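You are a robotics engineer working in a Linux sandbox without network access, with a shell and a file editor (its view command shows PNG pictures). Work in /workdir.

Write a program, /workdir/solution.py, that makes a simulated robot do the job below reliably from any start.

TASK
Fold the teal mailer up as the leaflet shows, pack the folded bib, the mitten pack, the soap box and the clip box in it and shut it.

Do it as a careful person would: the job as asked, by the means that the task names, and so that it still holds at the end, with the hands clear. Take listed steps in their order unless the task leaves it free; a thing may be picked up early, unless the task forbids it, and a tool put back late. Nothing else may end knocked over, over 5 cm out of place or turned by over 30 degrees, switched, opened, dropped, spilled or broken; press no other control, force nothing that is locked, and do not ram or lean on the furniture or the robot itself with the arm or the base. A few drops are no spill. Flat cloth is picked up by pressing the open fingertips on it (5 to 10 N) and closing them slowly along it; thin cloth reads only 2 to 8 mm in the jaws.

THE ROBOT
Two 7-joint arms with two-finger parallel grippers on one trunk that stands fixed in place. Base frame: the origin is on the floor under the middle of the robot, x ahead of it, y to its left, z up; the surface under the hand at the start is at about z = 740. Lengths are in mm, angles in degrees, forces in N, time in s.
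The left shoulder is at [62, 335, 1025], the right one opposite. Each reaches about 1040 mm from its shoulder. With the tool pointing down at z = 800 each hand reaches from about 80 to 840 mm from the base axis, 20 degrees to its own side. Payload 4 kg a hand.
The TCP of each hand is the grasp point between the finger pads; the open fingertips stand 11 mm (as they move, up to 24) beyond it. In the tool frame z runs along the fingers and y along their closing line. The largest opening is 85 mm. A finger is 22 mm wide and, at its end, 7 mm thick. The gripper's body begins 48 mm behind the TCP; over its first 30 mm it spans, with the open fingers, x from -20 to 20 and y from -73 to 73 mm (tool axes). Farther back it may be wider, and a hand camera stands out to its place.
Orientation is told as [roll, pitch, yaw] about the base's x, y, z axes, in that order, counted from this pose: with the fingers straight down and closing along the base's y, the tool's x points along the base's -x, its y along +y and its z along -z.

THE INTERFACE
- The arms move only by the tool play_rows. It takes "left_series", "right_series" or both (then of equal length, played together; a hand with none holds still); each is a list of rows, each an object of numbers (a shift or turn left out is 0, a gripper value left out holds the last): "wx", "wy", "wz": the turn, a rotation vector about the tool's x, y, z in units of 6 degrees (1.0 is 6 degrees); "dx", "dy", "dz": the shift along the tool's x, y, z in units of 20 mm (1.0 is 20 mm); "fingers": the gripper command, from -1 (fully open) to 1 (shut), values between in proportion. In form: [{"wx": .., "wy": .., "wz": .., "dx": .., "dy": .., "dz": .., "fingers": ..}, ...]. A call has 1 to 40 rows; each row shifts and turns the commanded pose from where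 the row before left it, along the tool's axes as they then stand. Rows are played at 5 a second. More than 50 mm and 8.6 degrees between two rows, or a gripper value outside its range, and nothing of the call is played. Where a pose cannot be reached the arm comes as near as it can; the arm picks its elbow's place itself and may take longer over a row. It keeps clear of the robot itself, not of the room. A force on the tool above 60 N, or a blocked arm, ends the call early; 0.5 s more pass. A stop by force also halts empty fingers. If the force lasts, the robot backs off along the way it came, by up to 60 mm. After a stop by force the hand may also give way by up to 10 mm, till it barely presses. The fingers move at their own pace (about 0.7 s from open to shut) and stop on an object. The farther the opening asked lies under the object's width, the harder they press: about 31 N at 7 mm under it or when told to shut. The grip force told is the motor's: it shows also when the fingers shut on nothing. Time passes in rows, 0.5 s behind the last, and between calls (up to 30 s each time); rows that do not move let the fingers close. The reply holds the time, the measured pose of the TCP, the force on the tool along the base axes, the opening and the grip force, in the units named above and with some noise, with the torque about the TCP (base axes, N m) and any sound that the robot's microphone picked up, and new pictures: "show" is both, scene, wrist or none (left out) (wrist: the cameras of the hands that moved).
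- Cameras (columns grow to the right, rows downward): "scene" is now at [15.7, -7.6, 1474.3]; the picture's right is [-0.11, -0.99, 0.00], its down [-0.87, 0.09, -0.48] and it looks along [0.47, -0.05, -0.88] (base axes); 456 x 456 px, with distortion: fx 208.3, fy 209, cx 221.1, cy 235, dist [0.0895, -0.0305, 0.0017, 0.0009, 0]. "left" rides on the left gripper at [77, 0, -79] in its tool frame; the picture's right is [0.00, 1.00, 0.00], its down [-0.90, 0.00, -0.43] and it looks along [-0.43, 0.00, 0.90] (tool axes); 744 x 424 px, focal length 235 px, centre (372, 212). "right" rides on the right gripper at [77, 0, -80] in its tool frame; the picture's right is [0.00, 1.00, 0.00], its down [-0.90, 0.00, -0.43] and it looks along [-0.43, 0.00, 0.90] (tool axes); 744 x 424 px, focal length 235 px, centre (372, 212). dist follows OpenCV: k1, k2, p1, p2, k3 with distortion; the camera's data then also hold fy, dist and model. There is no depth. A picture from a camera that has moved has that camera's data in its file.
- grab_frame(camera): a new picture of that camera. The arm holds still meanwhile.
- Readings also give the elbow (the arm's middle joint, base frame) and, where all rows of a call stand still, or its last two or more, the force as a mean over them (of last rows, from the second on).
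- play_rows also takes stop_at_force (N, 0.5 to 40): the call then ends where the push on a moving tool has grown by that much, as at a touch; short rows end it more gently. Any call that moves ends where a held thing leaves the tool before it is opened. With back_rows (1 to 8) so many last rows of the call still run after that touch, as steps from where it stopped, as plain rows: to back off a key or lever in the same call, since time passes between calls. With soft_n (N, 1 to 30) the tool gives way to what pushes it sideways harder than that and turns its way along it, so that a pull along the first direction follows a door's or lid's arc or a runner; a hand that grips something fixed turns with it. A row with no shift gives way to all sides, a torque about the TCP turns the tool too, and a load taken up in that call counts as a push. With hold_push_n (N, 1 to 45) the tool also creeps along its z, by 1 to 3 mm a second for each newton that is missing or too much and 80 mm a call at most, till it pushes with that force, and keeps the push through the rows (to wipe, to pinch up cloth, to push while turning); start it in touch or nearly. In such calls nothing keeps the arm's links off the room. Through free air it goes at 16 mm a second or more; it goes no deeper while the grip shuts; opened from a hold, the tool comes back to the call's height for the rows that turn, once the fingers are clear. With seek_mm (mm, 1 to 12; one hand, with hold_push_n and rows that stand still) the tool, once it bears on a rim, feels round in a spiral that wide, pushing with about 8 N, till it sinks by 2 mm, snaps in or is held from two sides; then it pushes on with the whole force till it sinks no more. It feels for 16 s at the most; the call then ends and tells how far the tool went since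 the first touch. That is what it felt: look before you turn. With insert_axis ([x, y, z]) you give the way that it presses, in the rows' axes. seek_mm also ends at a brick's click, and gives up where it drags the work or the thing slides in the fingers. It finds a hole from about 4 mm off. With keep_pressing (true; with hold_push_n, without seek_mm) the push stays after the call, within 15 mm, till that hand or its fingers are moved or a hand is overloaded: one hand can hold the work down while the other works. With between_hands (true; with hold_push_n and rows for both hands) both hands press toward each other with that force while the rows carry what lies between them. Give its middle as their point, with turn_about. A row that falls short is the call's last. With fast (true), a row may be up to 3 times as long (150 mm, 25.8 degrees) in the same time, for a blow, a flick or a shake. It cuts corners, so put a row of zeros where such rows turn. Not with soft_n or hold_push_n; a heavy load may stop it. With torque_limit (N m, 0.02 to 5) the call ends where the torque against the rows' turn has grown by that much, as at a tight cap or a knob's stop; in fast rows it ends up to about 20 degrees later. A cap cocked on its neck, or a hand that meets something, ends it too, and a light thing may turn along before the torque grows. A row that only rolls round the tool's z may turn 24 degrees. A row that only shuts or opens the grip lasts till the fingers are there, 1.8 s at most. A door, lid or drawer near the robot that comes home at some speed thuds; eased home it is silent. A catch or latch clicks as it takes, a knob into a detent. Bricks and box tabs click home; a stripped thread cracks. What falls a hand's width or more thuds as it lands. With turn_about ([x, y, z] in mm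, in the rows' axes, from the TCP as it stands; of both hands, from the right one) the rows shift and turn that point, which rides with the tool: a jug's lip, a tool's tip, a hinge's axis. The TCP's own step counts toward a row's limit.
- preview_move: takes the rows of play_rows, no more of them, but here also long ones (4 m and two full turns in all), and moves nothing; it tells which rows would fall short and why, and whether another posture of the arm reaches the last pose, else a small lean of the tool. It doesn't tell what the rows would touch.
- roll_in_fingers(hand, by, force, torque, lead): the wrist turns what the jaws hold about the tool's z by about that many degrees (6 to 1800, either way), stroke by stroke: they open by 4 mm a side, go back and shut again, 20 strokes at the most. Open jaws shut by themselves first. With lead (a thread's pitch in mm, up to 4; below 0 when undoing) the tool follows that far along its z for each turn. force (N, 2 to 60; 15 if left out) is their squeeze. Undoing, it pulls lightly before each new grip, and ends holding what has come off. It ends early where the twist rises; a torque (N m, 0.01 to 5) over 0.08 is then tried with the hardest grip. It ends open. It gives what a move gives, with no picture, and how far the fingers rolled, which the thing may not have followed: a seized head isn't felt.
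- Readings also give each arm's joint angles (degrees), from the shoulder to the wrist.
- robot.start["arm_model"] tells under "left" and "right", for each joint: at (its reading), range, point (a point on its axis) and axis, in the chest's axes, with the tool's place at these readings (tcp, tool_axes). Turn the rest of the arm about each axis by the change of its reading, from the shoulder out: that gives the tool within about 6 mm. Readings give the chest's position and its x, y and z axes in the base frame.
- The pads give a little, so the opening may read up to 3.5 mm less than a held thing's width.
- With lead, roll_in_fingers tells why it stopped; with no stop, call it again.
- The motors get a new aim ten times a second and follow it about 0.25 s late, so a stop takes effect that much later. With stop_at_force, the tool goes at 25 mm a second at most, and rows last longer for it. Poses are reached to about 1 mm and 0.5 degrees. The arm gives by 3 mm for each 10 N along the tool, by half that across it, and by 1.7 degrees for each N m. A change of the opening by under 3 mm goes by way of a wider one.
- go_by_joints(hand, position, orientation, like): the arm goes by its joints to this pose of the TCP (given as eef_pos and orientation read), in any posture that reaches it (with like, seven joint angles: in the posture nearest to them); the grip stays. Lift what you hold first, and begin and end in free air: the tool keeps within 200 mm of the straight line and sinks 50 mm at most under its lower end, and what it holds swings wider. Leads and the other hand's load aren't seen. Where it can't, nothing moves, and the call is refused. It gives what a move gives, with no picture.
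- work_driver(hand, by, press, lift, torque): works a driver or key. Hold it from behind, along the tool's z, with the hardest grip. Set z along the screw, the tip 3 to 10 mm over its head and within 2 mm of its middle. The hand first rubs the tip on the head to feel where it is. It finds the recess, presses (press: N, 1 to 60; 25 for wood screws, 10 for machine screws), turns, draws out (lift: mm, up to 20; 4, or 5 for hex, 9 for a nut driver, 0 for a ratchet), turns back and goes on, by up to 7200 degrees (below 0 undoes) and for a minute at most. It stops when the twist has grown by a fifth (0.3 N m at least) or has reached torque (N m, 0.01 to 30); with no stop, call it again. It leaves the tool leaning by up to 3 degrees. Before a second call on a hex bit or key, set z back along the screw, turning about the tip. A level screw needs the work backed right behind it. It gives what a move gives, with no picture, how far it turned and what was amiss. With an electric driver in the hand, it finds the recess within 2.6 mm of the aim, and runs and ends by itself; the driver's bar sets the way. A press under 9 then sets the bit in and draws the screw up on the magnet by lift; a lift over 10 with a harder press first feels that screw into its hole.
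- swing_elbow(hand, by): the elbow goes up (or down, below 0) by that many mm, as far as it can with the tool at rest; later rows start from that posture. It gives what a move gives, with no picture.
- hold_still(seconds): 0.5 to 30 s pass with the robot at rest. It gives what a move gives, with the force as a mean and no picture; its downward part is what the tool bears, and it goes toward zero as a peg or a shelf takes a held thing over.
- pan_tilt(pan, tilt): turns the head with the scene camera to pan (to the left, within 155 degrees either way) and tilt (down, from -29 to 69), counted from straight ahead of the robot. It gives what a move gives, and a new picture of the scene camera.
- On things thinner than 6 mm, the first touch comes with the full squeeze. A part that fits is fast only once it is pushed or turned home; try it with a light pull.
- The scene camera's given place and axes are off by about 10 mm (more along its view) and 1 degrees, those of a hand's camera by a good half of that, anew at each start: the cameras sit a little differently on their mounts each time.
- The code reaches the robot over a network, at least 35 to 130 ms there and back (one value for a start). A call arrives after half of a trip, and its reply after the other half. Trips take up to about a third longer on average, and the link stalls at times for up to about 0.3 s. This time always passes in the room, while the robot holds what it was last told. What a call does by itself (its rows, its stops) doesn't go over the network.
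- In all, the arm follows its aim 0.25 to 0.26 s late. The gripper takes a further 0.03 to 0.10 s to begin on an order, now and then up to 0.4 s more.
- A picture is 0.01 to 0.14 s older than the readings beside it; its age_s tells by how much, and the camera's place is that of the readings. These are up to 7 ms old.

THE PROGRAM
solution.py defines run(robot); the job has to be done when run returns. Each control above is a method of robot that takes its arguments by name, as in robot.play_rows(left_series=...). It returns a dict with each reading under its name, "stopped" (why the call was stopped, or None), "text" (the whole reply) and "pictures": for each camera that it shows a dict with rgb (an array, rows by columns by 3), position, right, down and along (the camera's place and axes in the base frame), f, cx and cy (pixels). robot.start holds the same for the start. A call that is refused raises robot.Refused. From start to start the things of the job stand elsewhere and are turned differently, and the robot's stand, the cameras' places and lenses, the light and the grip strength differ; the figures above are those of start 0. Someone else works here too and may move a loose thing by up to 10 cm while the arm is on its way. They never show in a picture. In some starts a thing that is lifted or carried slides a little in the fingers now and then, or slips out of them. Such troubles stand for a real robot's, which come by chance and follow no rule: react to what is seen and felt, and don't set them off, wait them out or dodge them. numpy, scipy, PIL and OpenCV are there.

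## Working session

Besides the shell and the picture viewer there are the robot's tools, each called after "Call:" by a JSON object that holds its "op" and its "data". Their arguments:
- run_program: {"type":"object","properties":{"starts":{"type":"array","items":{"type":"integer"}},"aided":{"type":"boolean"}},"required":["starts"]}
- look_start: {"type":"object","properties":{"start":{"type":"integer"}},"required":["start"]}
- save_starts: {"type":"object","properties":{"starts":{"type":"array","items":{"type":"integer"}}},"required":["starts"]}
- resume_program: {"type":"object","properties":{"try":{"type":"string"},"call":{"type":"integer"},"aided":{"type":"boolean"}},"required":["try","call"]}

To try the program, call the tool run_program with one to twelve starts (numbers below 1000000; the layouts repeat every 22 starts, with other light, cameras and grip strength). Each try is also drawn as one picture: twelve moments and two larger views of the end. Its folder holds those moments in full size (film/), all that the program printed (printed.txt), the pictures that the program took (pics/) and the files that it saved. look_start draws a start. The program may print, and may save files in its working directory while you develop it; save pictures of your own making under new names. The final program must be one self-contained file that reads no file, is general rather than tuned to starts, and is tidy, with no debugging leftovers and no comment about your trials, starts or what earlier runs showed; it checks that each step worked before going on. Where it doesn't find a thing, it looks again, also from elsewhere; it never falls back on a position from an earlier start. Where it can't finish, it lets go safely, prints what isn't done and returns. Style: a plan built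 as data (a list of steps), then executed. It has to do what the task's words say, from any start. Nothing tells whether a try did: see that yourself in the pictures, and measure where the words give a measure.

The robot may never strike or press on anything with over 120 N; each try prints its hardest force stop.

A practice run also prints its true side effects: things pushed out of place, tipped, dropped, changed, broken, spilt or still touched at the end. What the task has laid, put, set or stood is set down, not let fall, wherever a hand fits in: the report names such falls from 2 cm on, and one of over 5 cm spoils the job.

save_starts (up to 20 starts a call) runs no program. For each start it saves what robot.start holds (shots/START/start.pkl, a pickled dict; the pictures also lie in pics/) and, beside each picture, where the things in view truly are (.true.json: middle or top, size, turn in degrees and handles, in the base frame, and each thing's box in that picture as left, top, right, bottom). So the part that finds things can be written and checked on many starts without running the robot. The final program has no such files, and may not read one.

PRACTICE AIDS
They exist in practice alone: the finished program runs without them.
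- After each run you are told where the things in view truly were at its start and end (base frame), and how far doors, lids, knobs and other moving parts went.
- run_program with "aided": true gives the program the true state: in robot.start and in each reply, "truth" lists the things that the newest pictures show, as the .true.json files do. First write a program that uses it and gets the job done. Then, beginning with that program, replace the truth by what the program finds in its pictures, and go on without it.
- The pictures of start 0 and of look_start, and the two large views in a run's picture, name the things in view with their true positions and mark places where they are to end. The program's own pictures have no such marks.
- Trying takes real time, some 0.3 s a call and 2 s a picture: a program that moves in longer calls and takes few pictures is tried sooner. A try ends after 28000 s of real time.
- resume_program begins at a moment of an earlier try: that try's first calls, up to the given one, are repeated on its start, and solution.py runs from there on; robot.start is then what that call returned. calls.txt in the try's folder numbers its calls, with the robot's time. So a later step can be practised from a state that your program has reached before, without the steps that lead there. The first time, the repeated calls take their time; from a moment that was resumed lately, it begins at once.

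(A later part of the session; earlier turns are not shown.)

```bash
cd /workdir; sed -n 380,792p src/e_steps.py; cat src/f_plan.py
```

```text
            if self.angles[name] >= bend.least:
                return
        raise Trouble(f'the {name} crease springs back')

    def stand_walls(self):
        """Stands the back wall up, and leaves the right hand holding the front wall."""
        self.bend('right', 'back')
        self.angles.update({'left back ear': -22, 'right back ear': -22})
        self.hold_front('right', 75)
        self.unpin('left')
        self.carry_home('right')

    def hold_front(self, hand, u):
        """Grips the front wall and holds it upright."""
        for _ in range(3):
            tool, angle = self.tool(hand), min(self.angles['front'], 90)
            width = ramp(angle, [45, 85], [62, 34])
            start = moved(astride_front_wall(angle, u, width), 0, -15, 0)._replace(pace=20)
            tool.fly(start, self.headroom)
            tool.go(moved(start, 0, 0, 50)._replace(pace=30), start)
            if angle < 85:
                tool.go(*(astride_front_wall(step, u, 40) for step in sweep(angle, 90, 7)),
                        astride_front_wall(90, u, 20), WAIT)
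            held = astride_front_wall(90, u, CARD)
            tool.go(held)
            if 1.5 < tool.grip() < 5:
                self.grips[hand], self.angles['front'] = tool.put(held), 90
                if self.locked and len(self.grips) == 1:
                    self.carry_home(hand)
                return
            tool.go(To(width=36), WAIT, WAIT)
            self.inspect(hand, {'front': angle})
        raise Trouble('the front wall is not to be gripped')

    def held(self, hand):
        """Where a hand grips the front wall, in the mailer's frame."""
        grip = self.grips[hand]
        return To(seen_from(self.place, grip.tip), rotation((0, 0, 1), -self.place[2]) @ grip.turn, pace=8)

    def carry_home(self, hand):
        """Slides the mailer by its front wall to its home place, if it is far off that."""
        if (abs(self.place - self.home) > [40, 20, 8]).any():
            self.park(other(hand))
            held = self.held(hand)
            way = [Tool(self.body, hand, place).put(held) for place in np.linspace(self.place, self.home, 9)]
            self.body.go(hand, way)
            self.place, self.grips[hand] = self.home, way[-1]
            self.inspect(other(hand))

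    def let_go(self, hand):
        tool = self.tool(hand)
        tool.go(To(width=36), WAIT, WAIT)
        del self.grips[hand]
        tool.rise(130)
        self.inspect(hand)

    def hand_over(self, hand):
        self.hold_front(hand, 75)
        self.let_go(other(hand))

    def raise_side(self, hand):
        """The holding hand tips the mailer up so that a finger gets under the side flap, which it pushes upright."""
        name, holder = f'{hand} outer', Tool(self.body, other(hand), self.place)
        held = self.held(other(hand))
        along = holder.stretch(pitched(held, 25, 25)) < LONGEST_REACH
        tipping = [pitched(held, angle, angle * along) for angle in sweep(0, 25, 5)]
        for extra in (0, 8, 16):
            tool, start = self.tool(hand), push_side(10)
            tool.fly(moved(start, 40, 0, 90), self.headroom)
            holder.go(*tipping)
            tool.go(moved(start, 40, 0, 90), moved(start, 25, 0, 0)._replace(pace=20), start._replace(pace=10),
                    *map(push_side, sweep(10, 25, 5)))
            holder.go(*tipping[::-1])
            tool.go(*map(push_side, [*sweep(25, 102 + extra, 5), *sweep(102 + extra, 45, 7)]),
                    moved(push_side(45), 40, 0, 10), moved(push_side(45), 60, 0, 80))
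            self.inspect(hand, {name: 44})
            if self.angles[name] > 32:
                return
        raise Trouble(f'the {hand} side wall does not come up')

    def true_back_wall(self, hand):
        """Nudges the lid from behind till the back wall stands nearly square; past square it would bar the roll."""
        turn = lean(0, 32, 180)
        for angle in (89, 92, 95, 99, 104):
            if self.angles['back'] >= 86:
                return
            tool = self.tool(hand)
            start = moved(behind('tuck', self.angles, (70, 272), turn), 0, 35, 0)
            end = behind('tuck', {'back': angle}, (70, 276), turn)
            tool.fly(moved(start, 130, 0, 20), self.headroom)
            tool.go(moved(start, 130, 0, 20), start, end._replace(pace=8), moved(end, 0, 50, 0),
                    moved(end, 160, 50, 20))
            self.inspect(hand, {'back': 88})
        if self.angles['back'] < 84:
            raise Trouble('the back wall does not stay square')

    def roll_side(self, hand):
        """Rolls the side wall in over the ears and locks it, while the other hand sets the mailer down flat."""
        names = [f'{hand} {name}' for name in SIDE_PANELS]
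        square = dict.fromkeys(['front', 'back', *names], 89.7)
        for entry in [TO_STRAIGHT_SIDE] + [TO_SPRUNG_SIDE] * 3:
            self.tool(other(hand)).press(5)
            self.true_back_wall(hand)
            tool = self.tool(hand)
            tool.fly(entry[0], self.headroom)
            tool.go(*entry, astride_side(58, 108, 50), *map(roll_down, (40, 50, 60, 70)), WAIT, WAIT)
            seated = self.seat_tabs(tool)
            views = [self.view(hand, LOOKOUTS[0])]
            place, angles = self.card.fit(views, self.place, {**self.angles, **square, 'lid': 0}, ['lid'])
            if seated and self.card.support(views, place, angles, names[:3]).mean() > 0.65:
                self.place, self.angles = place, angles
                self.locked.update(square)
                return
            self.angles.update(zip(names, SPRUNG_SIDE))
            self.fitted(views, self.place, {})
        raise Trouble(f'the {hand} side wall does not lock')

    @staticmethod
    def seat_tabs(tool):
        """Squeezes a rolled wall, draws its tabs down into their slots and presses on its top. Tells if it sank."""
        for lift in (14, 17, 20):
            tool.go(astride_side(79, 107, 9, 3), WAIT, WAIT, WAIT, astride_side(83, 106, 10, 3), WAIT,
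                    astride_side(95, 105, lift, 3), WAIT, WAIT)
            if 7.5 < tool.grip() < 12:
                tool.go(To([100, 0, lift - 9], pace=2), WAIT, WAIT, To([100, 0, lift - 3], pace=3))
                break
            tool.go(To(width=28), WAIT, WAIT)
        tool.go(To(width=30), WAIT, WAIT, To([100, 0, 85]), To(width=0), WAIT, WAIT)
        for force in (25, 32, 40):
            tool.go(To([100, 0, 74]))
            seated = tool.touch([100, 0, 60 - force], force) and abs(tool.tip[2] - 65.5) < 2
            if seated:
                break
        tool.rise(130)
        return seated

    # ------------------------------------------------------------ the goods

    def blocked(self, to, name):
        """Whether a hand at this waypoint would touch another good or the mailer."""
        blocks = [(place, GOODS[good].length / 2, GOODS[good].width / 2, GOODS[good].height)
                  for good, place in self.goods.items() if good != name]
        if self.locked:
            blocks += [(self.place, 110, 66, 66), ((*laid(self.place, [0, 60, 0])[:2], self.place[2]), 150, 18, 240)]
        cloud = to.tip + hand_cloud(to.width) @ to.turn.T
        return any((abs(seen_from(place, cloud)) < np.add(sizes, 3)).all(1).any() for place, *sizes in blocks)

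    def grasp_at(self, name, hand, jaws, tilt, bearing):
        good, place = GOODS[name], self.goods[name]
        bearing = place[2] + jaws + 180 * round((bearing - place[2] - jaws) / 180)
        span, height = good.length if jaws else good.width, max(SLOTS[name].grip_z, 3.5 + 11 * abs(sin(tilt)))
        return Grasp(hand, jaws, tilt, span,
                     To(np.r_[place[:2], height], lean(bearing, tilt, bearing), min(85, span + 18)))

    def grasp(self, name, hands, all_jaws, leans):
        """The first of these grasps that is free and in reach, or None. No hand reaches across standing walls."""
        u, v, _ = seen_from(self.bench, [*self.goods[name][:2], 0])
        near = HANDS[int(u > 0)]
        able = [near] if self.angles and v < 220 else [near, other(near)]
        for hand, tilt, jaws, about in product([hand for hand in able if hand in hands], leans, all_jaws, (0, 180)):
            bearing = (150 if hand == 'right' else 30) + about
            grasp = self.grasp_at(name, hand, jaws, tilt, bearing)
            tip, turn, width, _ = grasp.to
            if not self.blocked(grasp.to, name) and self.body.reaches(
                    hand, [*self.lane_to(hand, tip - 80 * turn[:, 2], turn), tip], turn, width):
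                return grasp
        return None

    def lane_to(self, hand, point, turn):
        """A way to a point from beside the mailer, round its lid; wider for a hand that leans toward the mailer."""
        side, (u, v, z) = 1 if hand == 'right' else -1, seen_from(self.bench, point)
        lane = LANE + 200 * max(0, side * turn[:, 2] @ rotation((0, 0, 1), self.bench[2])[:, 0])
        return list(laid(self.bench, [(side * lane, -30, z), (side * max(lane, side * u), v, z), (u, v, z)]))

    def look_for(self, name):
        """Finds a good again that is not where it was."""
        for hand in HANDS:
            self.retire(hand)
        views = []
        for spots in (SURVEY, SURVEY_AGAIN):
            views += self.survey_views(spots)
            if self.find_goods(views, [name]):
                return
        raise Trouble(f'the {name} is not to be found')

    def retire(self, hand):
        """Brings a hand back beside the mailer, if it is out behind it."""
        tip, turn = self.body.pose(hand)
        if self.tool(hand, self.bench).tip[1] > 40:
            self.body.go(hand, map(To, self.lane_to(hand, [*tip[:2], max(tip[2], 80)], turn)[::-1]))

    def holds(self, grasp):
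        return abs(self.body.width(grasp.hand) - grasp.span) < 6

    def pick(self, name, hands, all_jaws, leans):
        """Lifts a good and brings it beside the mailer. Gives the grasp, or None if no such grasp is to be had."""
        slack = 0
        for _ in range(8):
            grasp = self.grasp(name, hands, all_jaws, leans)
            if grasp is None:
                return None
            self.park(other(grasp.hand))
            self.retire(grasp.hand)
            tool, (tip, turn, _, _) = Tool(self.body, grasp.hand), grasp.to
            lane = self.lane_to(grasp.hand, tip - 80 * turn[:, 2], turn)
            tool.fly(To(lane[0], turn, 85), 150 if abs(self.tool(grasp.hand).tip[0]) > 200 else self.headroom)
            tool.go(*map(To, lane))
            known = self.goods[name]
            place, score = find_good([self.view(grasp.hand)], name, known, (125, 125))
            there = score > SEEN / 2 and agree(place, known)
            if not there and score < SEEN:
                self.look_for(name)
                continue
            self.goods[name] = place
            if not there:
                continue
            grasp = self.grasp_at(name, *grasp[:3], np.degrees(np.arctan2(turn[1, 0], turn[0, 0])))
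            tool.go(moved(grasp.to, *-30 * turn[:, 2])._replace(width=min(85, grasp.to.width + slack)))
            if tool.go(To(grasp.to.tip, pace=5), stop_at_force=6):
                slack += 8
            else:
                tool.grip(grasp.span)
            self.carrier = grasp.hand
            tool.go(To(tool.tip - 45 * turn[:, 2], pace=10))
            if self.holds(grasp):
                tool.go(*(To(point, pace=20) for point in self.lane_to(grasp.hand, tool.tip, turn)[1::-1]))
            if self.holds(grasp):
                return grasp
            self.carrier = None
        raise Trouble(f'the {name} is not to be picked up')

    def set_down(self, tool, tip):
        tool.go(To(tip, pace=5), WAIT, stop_at_force=4)
        tool.go(To(width=min(85, tool.width + 9)), WAIT, WAIT, WAIT, To(tool.tip + [0, 0, 25], pace=8))
        self.carrier = None

    def free_spot(self, hand, name):
        """The best spot for setting a good aside on this hand's side of the mailer, or None."""
        side = 1 if hand == 'right' else -1
        free = np.minimum(self.room, distance_to(~self.bare))
        for good, place in self.goods.items():
            if good != name:
                free = np.minimum(free, np.linalg.norm(TABLE_GRID[..., :2] - place[:2], axis=-1) - 55)
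        points = seen_from(self.home, TABLE_GRID)
        away = np.linalg.norm(points - [side * 340, 70, 0], axis=-1)
        stretch = np.linalg.norm(TABLE_GRID + self.body.stretch(hand, To(np.zeros(3), upright(0))), axis=-1)
        usable = (free > 40) & (away < 300) & (side * points[..., 0] > 170) & (stretch > 320) & (stretch < 670)
        return TABLE_GRID[usable][np.argmax((np.minimum(free, 62) - 0.04 * away)[usable])] if usable.any() else None

    def set_aside(self, name):
        """Puts a good down at a free spot, turned so that it is easy to pack from there."""
        spots = {hand: spot for hand in HANDS if (spot := self.free_spot(hand, name)) is not None}
        grasp = self.pick(name, spots, (0, 90), (0, 12, -12, 24, -24, 36, -36))
        if grasp is None:
            raise Trouble(f'the {name} is out of reach, or there is no room to set it aside')
        tool, spot = Tool(self.body, grasp.hand), spots[grasp.hand]
        bearing = 90 if grasp.jaws != SLOTS[name].jaws else 180 * (grasp.hand == 'right')
        if not self.body.reaches(grasp.hand, [spot + [0, 0, 50], spot], lean(bearing, grasp.lean, bearing), grasp.span):
            bearing += 180
        tool.go(*self.body.glide(grasp.hand, spot + [0, 0, 50], lean(bearing, grasp.lean, bearing)))
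        if self.holds(grasp):
            self.set_down(tool, spot + [0, 0, grasp.to.tip[2]])
            self.goods[name] = np.r_[spot[:2], bearing - grasp.jaws]
        else:
            self.carrier = None
            self.look_for(name)

    def in_mailer(self, hand, name):
        """Looks into the mailer for a good; gives its place in the mailer's frame, or None."""
        view = self.view(hand, OVERHEAD)
        self.fitted([view], self.place, {})
        place, score = find_good([view], name, self.place, (95, 60), CARD)
        if score < SEEN:
            return None
        self.goods[name] = place
        return np.r_[seen_from(self.place, [*place[:2], 0])[:2], place[2] - self.place[2]]

    def pack(self, name):
        slot = SLOTS[name]
        for _ in range(5):
            grasp = self.pick(name, HANDS, [slot.jaws], slot.leans)
            if grasp is None:
                self.set_aside(name)
                continue
            hand, tool = grasp.hand, Tool(self.body, grasp.hand)
            beside = Tool(self.body, hand, self.place).put(To([*seen_from(self.place, tool.tip)[:2], 100],
                                                              lean(270, grasp.lean, 270)))
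            tool.go(*self.body.glide(hand, beside.tip, beside.turn))
            if self.holds(grasp):
                if not self.fitted([self.view(hand)], self.place, {}):
                    self.inspect(other(hand))
                    self.park(other(hand))
                tool = Tool(self.body, hand, self.place)
                tool.go(To([slot.spot[0], min(slot.spot[1], 0), 90], lean(270, grasp.lean, 270), pace=35),
                        To([*slot.spot, 84]), WAIT, To([*slot.spot, 52], pace=16))
            if self.holds(grasp):
                self.set_down(tool, [*slot.spot, CARD + grasp.to.tip[2] + slot.gap])
                tool.go(To([slot.spot[0], -10, 110]))
            self.carrier = None
            place = self.in_mailer(hand, name)
            if place is not None:
                break
            self.look_for(name)
        else:
            raise Trouble(f'the {name} does not get into the mailer')
        if slot.spot != slot.place or under_flaps(name, place):
            self.arrange(name, place)
        for hand in HANDS:
            self.park(hand)

    def arrange(self, name, place):
        """Brings a good in the mailer to its place, while the other hand holds the mailer down."""
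        slot = SLOTS[name]
        side, hand = np.sign(slot.place[0] - slot.spot[0]), HANDS[slot.place[0] > 0]
        self.park(hand)
        self.pin(other(hand), ON_SIDE_WALL, 10)
        for attempt in range(7):
            tool = Tool(self.body, hand, self.place)
            if under_flaps(name, place):
                self.draw_in(tool, name, place)
            elif attempt < 4 and (slot.place[0] - place[0]) * side > 3:
                self.push_out(tool, name, place, side)
            else:
                self.unpin(other(hand))
                return
            tool.go(To(tool.tip + [0, 0, 10], pace=5), To([np.clip(tool.tip[0], -30, 30), -10, 90]))
            place = self.in_mailer(hand, name)
            if place is None:
                break
        raise Trouble(f'the {name} does not lie right in the mailer')

    def push_out(self, tool, name, place, side):
        """Pushes a good out toward a side wall, which also sets it square."""
        start = in_tray(side * (min(side * corners(name, place)[:, 0]) - 13), place[1])
        end = in_tray(SLOTS[name].place[0] - side * (GOODS[name].width / 2 + 6), place[1])
        tool.fly(moved(start, 0, -30, 0), self.headroom)
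        tool.go(moved(start, 0, 0, 60)._replace(pace=30))
        if not tool.go(start, stop_at_force=5):
            tool.go(end, WAIT, WAIT, moved(end, -6 * side, 0, 0))

    def draw_in(self, tool, name, place):
        """Drags a good by its top toward its place; one that lies askew, farther in."""
        limit = 81 - np.ptp(corners(name, place)[:, 0]) / 2
        shift = np.clip(SLOTS[name].place, -limit, limit) - place[:2]
        top = in_tray(*place[:2], GOODS[name].height + 2)
        tool.fly(moved(top, 0, -30, 0), self.headroom)
        tool.go(moved(top, 0, 0, 60)._replace(pace=30))
        if self.come_down(tool, top):
            tool.press(5, WAIT, WAIT, in_tray(*top.tip[:2] + 1.3 * shift, tool.tip[2] - CARD)._replace(pace=3),
                       WAIT, WAIT)

    # ------------------------------------------------------------ shutting

    def bend_tuck(self):
        """Tips the tuck flap over by its edge. It is bent no further than it needs, as its spring holds the lid."""
        for _ in range(3):
            tool = self.tool('right')
            edge = To(on_card('tuck', self.angles, [38, 298, CARD / 2]), upright(292), 40)
            tool.fly(moved(edge, 60, -20, 50), self.headroom)
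            tool.go(moved(edge, 0, 0, 12))
            if tool.touch(moved(edge, 0, 0, -10).tip, 5):
                edge = To(tool.tip, pace=4)
                tool.press(9, WAIT, WAIT, moved(edge, 0, -26, 0))
                tool.go(moved(edge, 0, -30, -16)._replace(pace=3), WAIT, WAIT, *map(press_tuck, sweep(45, 122, 6)),
                        *(press_tuck(angle)._replace(pace=30) for angle in sweep(122, 50, 6)))
            self.inspect('right', {'tuck': 59})
            if self.angles['tuck'] > 40:
                return
        raise Trouble('the tuck flap does not bend')

    def make_room_to_shut(self):
        self.home = self.facing_if_need_be(self.home, SHUTTING_POSES)
        self.carry_home('left')

    def shut_lid(self):
        """Leads the lid down with the tuck flap held in, presses it home, and presses the front wall against it."""
        for _ in range(3):
            self.pin('left', ON_SIDE_WALL._replace(tip=ON_SIDE_WALL.tip * [1, 0, 1], width=85), 20)
            self.inspect('right', {'tuck': 62})
            tool, first = self.tool('right'), min(self.angles['lid'], 58)
            start, halfway = moved(leading_lid(first), 0, 5, 5), max(first, 50)
            tool.fly(start._replace(turn=upright(180)), self.headroom)
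            tool.go(moved(start, 0, 0, 50)._replace(pace=30))
            jammed = tool.go(start, *map(leading_lid, sweep(first, halfway, 5)),
                             *(pinching_lid(halfway, tuck) for tuck in sweep(40, 118, 10)),
                             *(pinching_lid(angle, 118) for angle in sweep(halfway, 72, 4)), on_lid(72, 48, 15),
                             *(on_lid(angle, 85, 15) for angle in sweep(72, 86, 4)), stop_at_force=15)
            if not jammed and tool.touch(moved(on_lid(90, 85, 15), 0, 0, -20).tip, 10):
                tool.go(on_lid(91, 85, 15), on_lid(91, 39, 15), WAIT, WAIT, WAIT, on_lid(91, 85, 15))
            tool.go(To(tool.tip + [0, 0, 12], width=85, pace=2), To(tool.tip + [0, 0, 30], pace=6))
            tool.rise(200)
            self.unpin('left')
            self.inspect('right', {'lid': 90}, FROM_BEHIND)
            if self.angles['lid'] > 86:
                return
        raise Trouble('the lid stands ajar')

    # ------------------------------------------------------------ ending

    def clear_hands(self):
        """Sets down what is carried, lets go of the mailer and takes both hands up and away."""
        if self.carrier:
            tool = Tool(self.body, self.carrier)
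            self.set_down(tool, [*tool.tip[:2], 6])
        for hand, grip in self.grips.items():
            self.body.go(hand, [grip._replace(tip=[*self.body.pose(hand)[0][:2], grip.tip[2]])], stop_at_force=8)
        for hand in HANDS:
            self.tool(hand).go(To(width=max(36, self.body.width(hand))), WAIT, WAIT)
        for hand in HANDS:
            self.tool(hand).rise(200)
            self.park(hand)


# ---------------------------------------------------------------- the plan

PLAN = [
    ('find the mailer and the goods', Job.survey),
    ('set aside goods that lie in the way', Job.clear_way),
    ('slide the blank to the table edge', Job.slide_blank),
    ('calibrate the hand cameras', Job.calibrate),
    ('crease the front and back walls', Job.crease_walls),
    ('stand the back and front walls up', Job.stand_walls),
    ('fold the left back ear in', Job.bend, 'left', 'back ear'),
    ('fold the left front ear in', Job.bend, 'left', 'front ear'),
    ('pass the front wall to the left hand', Job.hand_over, 'left'),
    ('fold the right back ear in', Job.bend, 'right', 'back ear'),
    ('fold the right front ear in', Job.bend, 'right', 'front ear'),
    ('raise the right side wall', Job.raise_side, 'right'),
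    ('pass the front wall to the right hand', Job.hand_over, 'right'),
    ('raise the left side wall', Job.raise_side, 'left'),
    ('roll the left side wall in', Job.roll_side, 'left'),
    ('pass the front wall to the left hand', Job.hand_over, 'left'),
    ('roll the right side wall in', Job.roll_side, 'right'),
    ('let go of the front wall', Job.let_go, 'left'),
    *((f'pack the {name}', Job.pack, name) for name in SLOTS),
    ('hold the front wall', Job.hold_front, 'right', 55),
    ('fold the left wing in', Job.bend, 'left', 'wing'),
    ('let go of the front wall', Job.let_go, 'right'),
    ('hold the front wall', Job.hold_front, 'left', 60),
    ('fold the right wing in', Job.bend, 'right', 'wing'),
    ('bend the tuck flap', Job.bend_tuck),
    ('slide the mailer to where the lid is in easy reach', Job.make_room_to_shut),
    ('let go of the front wall', Job.let_go, 'left'),
    ('shut the lid', Job.shut_lid),
]


def run(robot):
    job = Job(robot)
    for index, (what, step, *arguments) in enumerate(PLAN):
        try:
            step(job, *arguments)
        except (Trouble, ValueError) as trouble:
            print(f'Could not {what}: {trouble}.')
            print('Not done:', '; '.join(entry[0] for entry in PLAN[index:]))
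            break
    else:
        print('The mailer is folded, packed and shut.')
    try:
        job.clear_hands()
    except Trouble as trouble:
        print(f'Could not take the hands clear: {trouble}.')
```

```bash
cd /workdir; cat src/a_model.py src/b_hands.py
```

```text
"""Folds a roll-end mailer, packs four things into it and shuts it.

Lengths are in mm and angles in degrees. The table frame has u to the robot's right, v ahead of it and z up
from the table top. A place is (u, v, angle) in that frame. The mailer's own frame lies in the middle of its
base, with v toward the lid. Moves on the mailer are written for the right hand and mirrored for the left.
"""
import re
from collections import namedtuple
from itertools import product

import cv2
import numpy as np
from scipy.ndimage import black_tophat, gaussian_filter, map_coordinates, white_tophat
from scipy.optimize import least_squares, minimize
from scipy.spatial.transform import Rotation


class Trouble(Exception):
    """A step has not come out as it should."""


# ---------------------------------------------------------------- geometry

def rotation(axis, angle):
    x, y, z = np.asarray(axis, float) / np.linalg.norm(axis)
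    cross = np.array([[0, -z, y], [z, 0, -x], [-y, x, 0]])
    return np.eye(3) + sin(angle) * cross + (1 - cos(angle)) * cross @ cross


def sin(angle):
    return np.sin(np.radians(angle))


def cos(angle):
    return np.cos(np.radians(angle))


def wrap(angle, period=360):
    return (angle + period / 2) % period - period / 2


def ramp(x, xs, ys):
    return float(np.interp(x, xs, ys))


def sweep(first, last, step):
    return np.linspace(first, last, int(np.ceil(abs(last - first) / step)) + 1)


def laid(place, points):
    """Points of a thing's own frame, in the table frame."""
    return np.asarray(points, float) @ rotation((0, 0, 1), place[2]).T + [place[0], place[1], 0]


def seen_from(place, points):
    """Points of the table frame, in a thing's own frame."""
    return (np.asarray(points, float) - [place[0], place[1], 0]) @ rotation((0, 0, 1), place[2])


def grid(us, vs, z):
    return np.stack(np.broadcast_arrays(us[None, :], vs[:, None], float(z)), -1)


# ---------------------------------------------------------------- the mailer and the goods

CARD = 2.7
Panel = namedtuple('Panel', 'parent hinge axis outline')


def blank_panels():
    """The panels of the flat blank, parents first; outlines run counter-clockwise."""
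    def whole(half):
        return half + [(-u, v) for u, v in half[::-1]]

    panels = {
        'base': (None, (0, 0), (1, 0), whole([(103.5, -60.5), (103.5, 60.5)])),
        'front': ('base', (0, -60.5), (-1, 0), whole([(100.7, -123), (100.7, -60.5)])),
        'back': ('base', (0, 60.5), (1, 0), whole([(100.7, 60.5), (100.7, 124)])),
        'lid': ('back', (0, 124), (1, 0), whole([(92.4, 124), (92.4, 241.3)])),
        'tuck': ('lid', (0, 241.3), (1, 0), whole([(87.3, 241.3), (87.3, 276), (85.6, 284.4), (80.9, 291.6),
                                                   (73.7, 296.3), (65.3, 298)])),
    }
    for side, sign in (('right', 1), ('left', -1)):
        for name, parent, outline in (
                ('front ear', 'front', [(100.7, -121), (131.5, -119), (156.1, -105.5), (156.1, -67.5),
                                        (152.5, -63.5), (100.7, -63.5)]),
                ('back ear', 'back', [(100.7, 63.5), (152.5, 63.5), (156.1, 67.5), (156.1, 106.3),
                                      (131.5, 119.7), (100.7, 122)]),
                ('outer', 'base', [(103.5, -61.7), (166.7, -61.7), (166.7, 61.7), (103.5, 61.7)]),
                ('top', side + ' outer', [(166.7, -57.3), (173.7, -57.3), (173.7, 57.3), (166.7, 57.3)]),
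                ('inner', side + ' top', [(173.7, -57), (233.8, -54.3), (233.8, 54.3), (173.7, 57)]),
                ('wing', 'lid', [(92.4, 127), (100, 127.5), (110, 132), (120, 139), (130, 149.5), (138, 161),
                                 (145.8, 177), (145.8, 215.5), (92.4, 234)])):
            panels[f'{side} {name}'] = (parent, (sign * outline[0][0], 0), (0, -sign),
                                        [(sign * u, v) for u, v in outline[::sign]])
    return {name: Panel(parent, np.r_[hinge, CARD / 2], np.r_[axis, 0], np.array(outline, float))
            for name, (parent, hinge, axis, outline) in panels.items()}


PANELS = blank_panels()


def folded(angles):
    """Turn and shift that take each panel from the flat blank to where these crease angles put it."""
    poses = {}
    for name, panel in PANELS.items():
        turn, shift = poses.get(panel.parent, (np.eye(3), np.zeros(3)))
        bend = rotation(panel.axis, angles.get(name, 0))
        poses[name] = (turn @ bend, shift + turn @ (panel.hinge - bend @ panel.hinge))
    return poses


def on_card(name, angles, point):
    """Where a point of the flat blank lies once it is folded."""
    turn, shift = folded(angles)[name]
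    return turn @ np.asarray(point, float) + shift


# Colours are log(red / green) and log(blue / green) under white light.
Good = namedtuple('Good', 'length width height colour banded')
GOODS = {
    'folded bib': Good(76, 44, 17, (0.14, -0.57), True),
    'mitten pack': Good(70, 42, 17, (0.3, 0.09), True),
    'soap box': Good(64, 40, 18, (0.0, 0.0), False),
    'clip box': Good(66, 36, 17, (-0.21, 0.21), False),
}
BAND_COLOUR = (0.22, -0.35)


# ---------------------------------------------------------------- the arms

HANDS = ('left', 'right')
TOOL_AT_REST = np.diag([-1.0, 1.0, -1.0])
TABLE_AXES = rotation((0, 0, 1), -90)
MIRROR = np.diag([-1.0, 1.0, 1.0])
WRIST = 309
SHORTEST_REACH, LONGEST_REACH = 258, 712
LARGEST_BEND = 114

# A waypoint: the middle between the fingertips, the tool's axes, the opening, and mm to a row. None keeps a value.
To = namedtuple('To', 'tip turn width pace', defaults=(None, None, None, 30))
WAIT = To()


def other(hand):
    return HANDS[hand == 'left']


def finger_reach(width):
    """How far the fingertips stand beyond the TCP at this opening."""
    return np.sqrt(57.5 ** 2 - (37 - (85.4 - width) / 2) ** 2) - 33


def lean(toward, tilt, camera):
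    """Tool axes: fingers down with the camera toward one bearing, then the hand leant toward another."""
    x = np.array([cos(camera), sin(camera), 0])
    upright = np.column_stack([x, np.cross([0, 0, -1], x), [0, 0, -1]])
    return rotation((-sin(toward), cos(toward), 0), tilt) @ upright


def upright(camera):
    return lean(0, 0, camera)


class Arm:
    """Kinematics of one arm, used to pick its postures."""
    EASY = np.array([10, 45, -30, 80, 20, 70, 0.0])

    def __init__(self, model, chest):
        self.at, self.range = np.array(model['at']), np.array(model['range'])
        self.points, self.axes = np.array(model['point']) + chest, np.array(model['axis'])
        self.shoulder, self.tcp = self.points[1], np.array(model['tcp']) + chest
        self.turn = Rotation.from_matrix(np.array(model['tool_axes']).T).as_matrix()

    def _miss(self, joints, position, turn):
        """The tool's error at these joint angles, and its Jacobian."""
        bend, shift, points, axes = np.eye(3), np.zeros(3), [], []
        for point, axis, angle in zip(self.points, self.axes, joints - self.at):
            points.append(bend @ point + shift)
            axes.append(bend @ axis)
            step = rotation(axis, angle)
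            bend, shift = bend @ step, shift + bend @ (point - step @ point)
        tcp = bend @ self.tcp + shift
        error = np.r_[(position - tcp) / 300, Rotation.from_matrix(turn @ (bend @ self.turn).T).as_rotvec()]
        return error, np.vstack([np.cross(axes, tcp - np.array(points)).T / 300, np.array(axes).T])

    def posture(self, position, turn):
        """Joint angles for a pose, and how awkward they are (over 100: the pose is out of reach)."""
        found = []
        for roll in (0, -120, 120):
            joints = np.r_[self.EASY[:6], roll]
            for _ in range(60):
                error, jacobian = self._miss(joints, position, turn)
                if abs(error).max() < 1e-4:
                    break
                step = jacobian.T @ np.linalg.solve(jacobian @ jacobian.T + 1e-3 * np.eye(6), error)
                step *= min(1, 0.3 / max(abs(step).max(), 1e-9))
                joints = np.clip(joints + np.degrees(step), *self.range.T)
            cost = 1e4 * np.linalg.norm(error) + max(0, abs(joints[6]) - 160) + 0.05 * abs(joints[2] + 30)
            found.append((joints, cost))
        return min(found, key=lambda pair: pair[1])


class Body:
    """The robot, told and read in the table frame."""

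    def __init__(self, robot):
        self.robot, self.reading = robot, robot.start
        self.origin = np.array([0, 0, 740.0])
        chest = np.array(self.reading['chest position'])
        self.arms = {hand: Arm(self.reading['arm_model'][hand], chest) for hand in HANDS}
        self.aim = {hand: self.measured(hand) for hand in HANDS}
        self.opening = {hand: 85.0 for hand in HANDS}

    def call(self, control, **arguments):
        try:
            self.reading = {**self.reading, 'stopped': None, **getattr(self.robot, control)(**arguments)}
        except self.robot.Refused as refusal:
            raise Trouble(f'{control} was refused: {refusal}') from None
        return self.reading

    def measured(self, hand):
        """The TCP's position and the tool's axes in the base frame."""
        turn = Rotation.from_euler('xyz', self.reading[hand + '_orientation'], degrees=True).as_matrix()
        return np.array(self.reading[hand + '_eef_pos'], float), turn @ TOOL_AT_REST

    def width(self, hand):
        return max(0.0, self.reading[hand + '_width'])

    def force(self, hand):
        return np.array(self.reading[hand + '_wrist_force']) @ TABLE_AXES

    def pose(self, hand):
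        """The fingertips' middle and the tool's axes."""
        position, turn = self.measured(hand)
        tip = position + turn[:, 2] * finger_reach(self.width(hand))
        return (tip - self.origin) @ TABLE_AXES, TABLE_AXES.T @ turn

    def _tcp(self, tip, turn, width):
        turn = TABLE_AXES @ turn
        return self.origin + TABLE_AXES @ tip - turn[:, 2] * finger_reach(width), turn

    def _stations(self, hand, way):
        """One TCP pose and opening for each row along the waypoints."""
        position, turn = self.aim[hand]
        width = self.opening[hand]
        tip = (position + turn[:, 2] * finger_reach(width) - self.origin) @ TABLE_AXES
        turn, stations = TABLE_AXES.T @ turn, []
        for to in way:
            shift = np.zeros(3) if to.tip is None else np.asarray(to.tip, float) - tip
            swing = np.zeros(3) if to.turn is None else Rotation.from_matrix(turn.T @ to.turn).as_rotvec()
            spread = 0 if to.width is None else to.width - width
            count = int(np.ceil(max(1, np.linalg.norm(shift) / to.pace - 1e-6,
                                    np.degrees(np.linalg.norm(swing)) / 8, abs(spread) / 25)))
            for _ in range(count):
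                tip, width = tip + shift / count, width + spread / count
                turn = turn @ Rotation.from_rotvec(swing / count).as_matrix()
                stations.append((*self._tcp(tip, turn, width), width))
        return stations

    def _rows(self, hand, stations):
        (position, turn), width, rows = self.aim[hand], self.opening[hand], []
        for next_position, next_turn, next_width in stations:
            shift = (next_position - position) @ turn / 20
            swing = Rotation.from_matrix(turn.T @ next_turn).as_rotvec(degrees=True) / 6
            rows.append(dict(zip(('dx', 'dy', 'dz', 'wx', 'wy', 'wz'), map(float, np.r_[shift, swing]))))
            if abs(next_width - width) > 1e-6:
                rows[-1]['fingers'] = float(np.clip(1 - 2 * next_width / 85, -1, 1))
            position, turn, width = next_position, next_turn, next_width
        return rows

    def go(self, hand, way, **options):
        """Moves a hand along waypoints. Tells whether a stop_at_force ended the move."""
        stations = self._stations(hand, way)
        while stations:
            batch = stations[:40]
            reply = self.call('play_rows', **{hand + '_series': self._rows(hand, batch)}, **options)
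            last_row = re.search(r'(?:stopped in|as far as the arm can:) row (\d+)', reply['text'])
            done = min(int(last_row.group(1)), len(batch)) if last_row else len(batch)
            self.aim[hand], self.opening[hand] = batch[done - 1][:2], batch[done - 1][2]
            if last_row and reply['stopped']:
                position, turn = self.measured(hand)
                done = np.argmin([np.linalg.norm(p - position) + 150 * np.linalg.norm(t - turn)
                                  for p, t, _ in batch[:done]])
            stations = stations[done:]
            if reply['stopped'] or 'hold_push_n' in options:
                self.aim[hand] = self.measured(hand)
            if reply['stopped'] and 'as much as was asked' in reply['text']:
                return True
            if reply['stopped'] and 'left the tool' not in reply['text']:
                raise Trouble(f'the {hand} hand was stopped: {reply["stopped"]}')
            if 'out of reach' in reply['text']:
                miss = np.linalg.norm(self.measured(hand)[0] - self.aim[hand][0])
                self.aim[hand] = self.measured(hand)
                if miss > 25:
                    raise Trouble(f'the {hand} hand cannot reach where it should go')
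        if np.linalg.norm(self.measured(hand)[0] - self.aim[hand][0]) > 2 + np.linalg.norm(self.force(hand)) / 1.2:
            self.dwell(0.5)
            self.aim[hand] = self.measured(hand)
        return False

    def posture(self, hand, tip, turn, width):
        return self.arms[hand].posture(*self._tcp(np.asarray(tip, float), turn, width))

    def stretch(self, hand, to):
        """The way from the shoulder to the wrist, with the hand at a waypoint."""
        position, turn = self._tcp(np.asarray(to.tip, float), to.turn, to.width or 0)
        return (position - WRIST * turn[:, 2] - self.arms[hand].shoulder) @ TABLE_AXES

    def drawn_in(self, hand, tip, turn):
        """The nearest point at the same height that the fingertips reach with ease."""
        *level, height = self.stretch(hand, To(tip, turn, self.opening[hand]))
        for reach in LONGEST_REACH - np.arange(0, 161, 20):
            share = np.sqrt(max(0, reach ** 2 - height ** 2)) / np.linalg.norm(level)
            point = tip - max(0, 1 - share) * np.r_[level, 0]
            if abs(self.posture(hand, point, turn, self.opening[hand])[0][5]) < LARGEST_BEND:
                break
        return point

    def reaches(self, hand, tips, turn, width):
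        """Whether the hand can go through these points with its axes kept, and some play to spare."""
        rolls = []
        for tip in tips[::-1]:
            if np.linalg.norm(self.stretch(hand, To(tip, turn, width))) > LONGEST_REACH:
                return False
            joints, cost = self.posture(hand, tip, turn, width)
            rolls.append(joints[6])
            if cost > 10 or np.ptp(rolls) > 120:
                return False
        return True

    def glide(self, hand, tip, turn):
        """Waypoints of a straight move that rolls the wrist the way round that its range allows."""
        (start, axes), arm = self.pose(hand), self.arms[hand]
        roll = self.posture(hand, tip, turn, self.opening[hand])[0][6] - self.reading[hand + '_joint angles'][6]
        roll *= arm.axes[6] @ arm.turn[:, 2]
        swing = Rotation.from_matrix(axes.T @ turn @ rotation((0, 0, 1), -roll)).as_rotvec()
        return [To(start + share * (tip - start),
                   axes @ Rotation.from_rotvec(share * swing).as_matrix() @ rotation((0, 0, 1), share * roll), pace=20)
                for share in (0.25, 0.5, 0.75, 1)]

    def jump(self, hand, tip, turn):
        """Goes through free air by the joints, into the posture that suits the pose."""
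        joints, _ = self.posture(hand, tip, turn, self.opening[hand])
        position, turn = self._tcp(np.asarray(tip, float), turn, self.opening[hand])
        orientation = Rotation.from_matrix(turn @ TOOL_AT_REST).as_euler('xyz', degrees=True)
        self.call('go_by_joints', hand=hand, position=position.tolist(), orientation=orientation.tolist(),
                  like=joints.tolist())
        self.aim[hand] = self.measured(hand)
        if self.reading['stopped']:
            raise Trouble(f'the {hand} hand was stopped: {self.reading["stopped"]}')

    def dwell(self, seconds):
        for _ in range(int(np.ceil(seconds / 30))):
            self.call('hold_still', seconds=seconds / np.ceil(seconds / 30))


class Tool:
    """One hand at work in the frame of a thing, mirrored or not."""

    def __init__(self, body, hand, place=(0, 0, 0), mirrored=False):
        self.body, self.hand, self.place = body, hand, np.array(place, float)
        self.flip = MIRROR if mirrored else np.eye(3)
        self.axes = rotation((0, 0, 1), place[2]) @ self.flip
        self.unflip = np.diag([1.0, -1.0 if mirrored else 1.0, 1.0])

    def put(self, to):
        """A waypoint in the table frame."""
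        return to._replace(tip=None if to.tip is None else laid(self.place, self.flip @ np.asarray(to.tip, float)),
                           turn=None if to.turn is None else self.axes @ to.turn @ self.unflip)

    @property
    def tip(self):
        return self.flip @ seen_from(self.place, self.body.pose(self.hand)[0])

    @property
    def width(self):
        return self.body.width(self.hand)

    @property
    def force(self):
        return self.body.force(self.hand) @ self.axes

    def go(self, *way, **options):
        return self.body.go(self.hand, [self.put(to) for to in way], **options)

    def stretch(self, to):
        return np.linalg.norm(self.body.stretch(self.hand, self.put(to)))

    def drift(self, tip):
        """Goes straight through free air to a point, or as near to it as is in reach."""
        tip = self.body.drawn_in(self.hand, self.put(To(tip)).tip, self.body.pose(self.hand)[1])
        self.body.go(self.hand, [To(tip)])

    def rise(self, height):
        if self.tip[2] < height - 2:
            self.drift([*self.tip[:2], height])

    def above(self, to, height):
        """The point over a waypoint, or the nearest in reach, and the waypoint's axes; in the table frame."""
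        tip, turn, _, _ = self.put(to._replace(tip=[*to.tip[:2], max(height, to.tip[2])]))
        return self.body.drawn_in(self.hand, tip, turn), turn

    def fly(self, to, height):
        """Rises to a safe height and crosses to above a waypoint, taking on its axes and opening."""
        self.rise(height)
        if to.width is not None and abs(to.width - self.body.opening[self.hand]) > 1:
            self.go(To(width=to.width))
        self.body.jump(self.hand, *self.above(to, height))

    def touch(self, tip, force):
        """Creeps toward a point till the push has grown by this force; tells whether it has."""
        return self.go(To(tip, pace=2), stop_at_force=force)

    def press(self, force, *way, keep=False):
        """Presses straight down with this force, while it moves along the waypoints."""
        down = self.body.pose(self.hand)[1].T @ [0, 0, -1.0]
        self.go(*(way or [WAIT] * 6), hold_push_n=force, insert_axis=down.tolist(), keep_pressing=keep)

    def grip(self, width=0):
        """Shuts the fingers on a thing of about this width; gives the width that they find."""
        self.go(To(width=width))
        self.body.call('play_rows', **{self.hand + '_series': [{'fingers': 1.0}, {'dx': 0.0}, {'dx': 0.0}]})
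        return self.width
```

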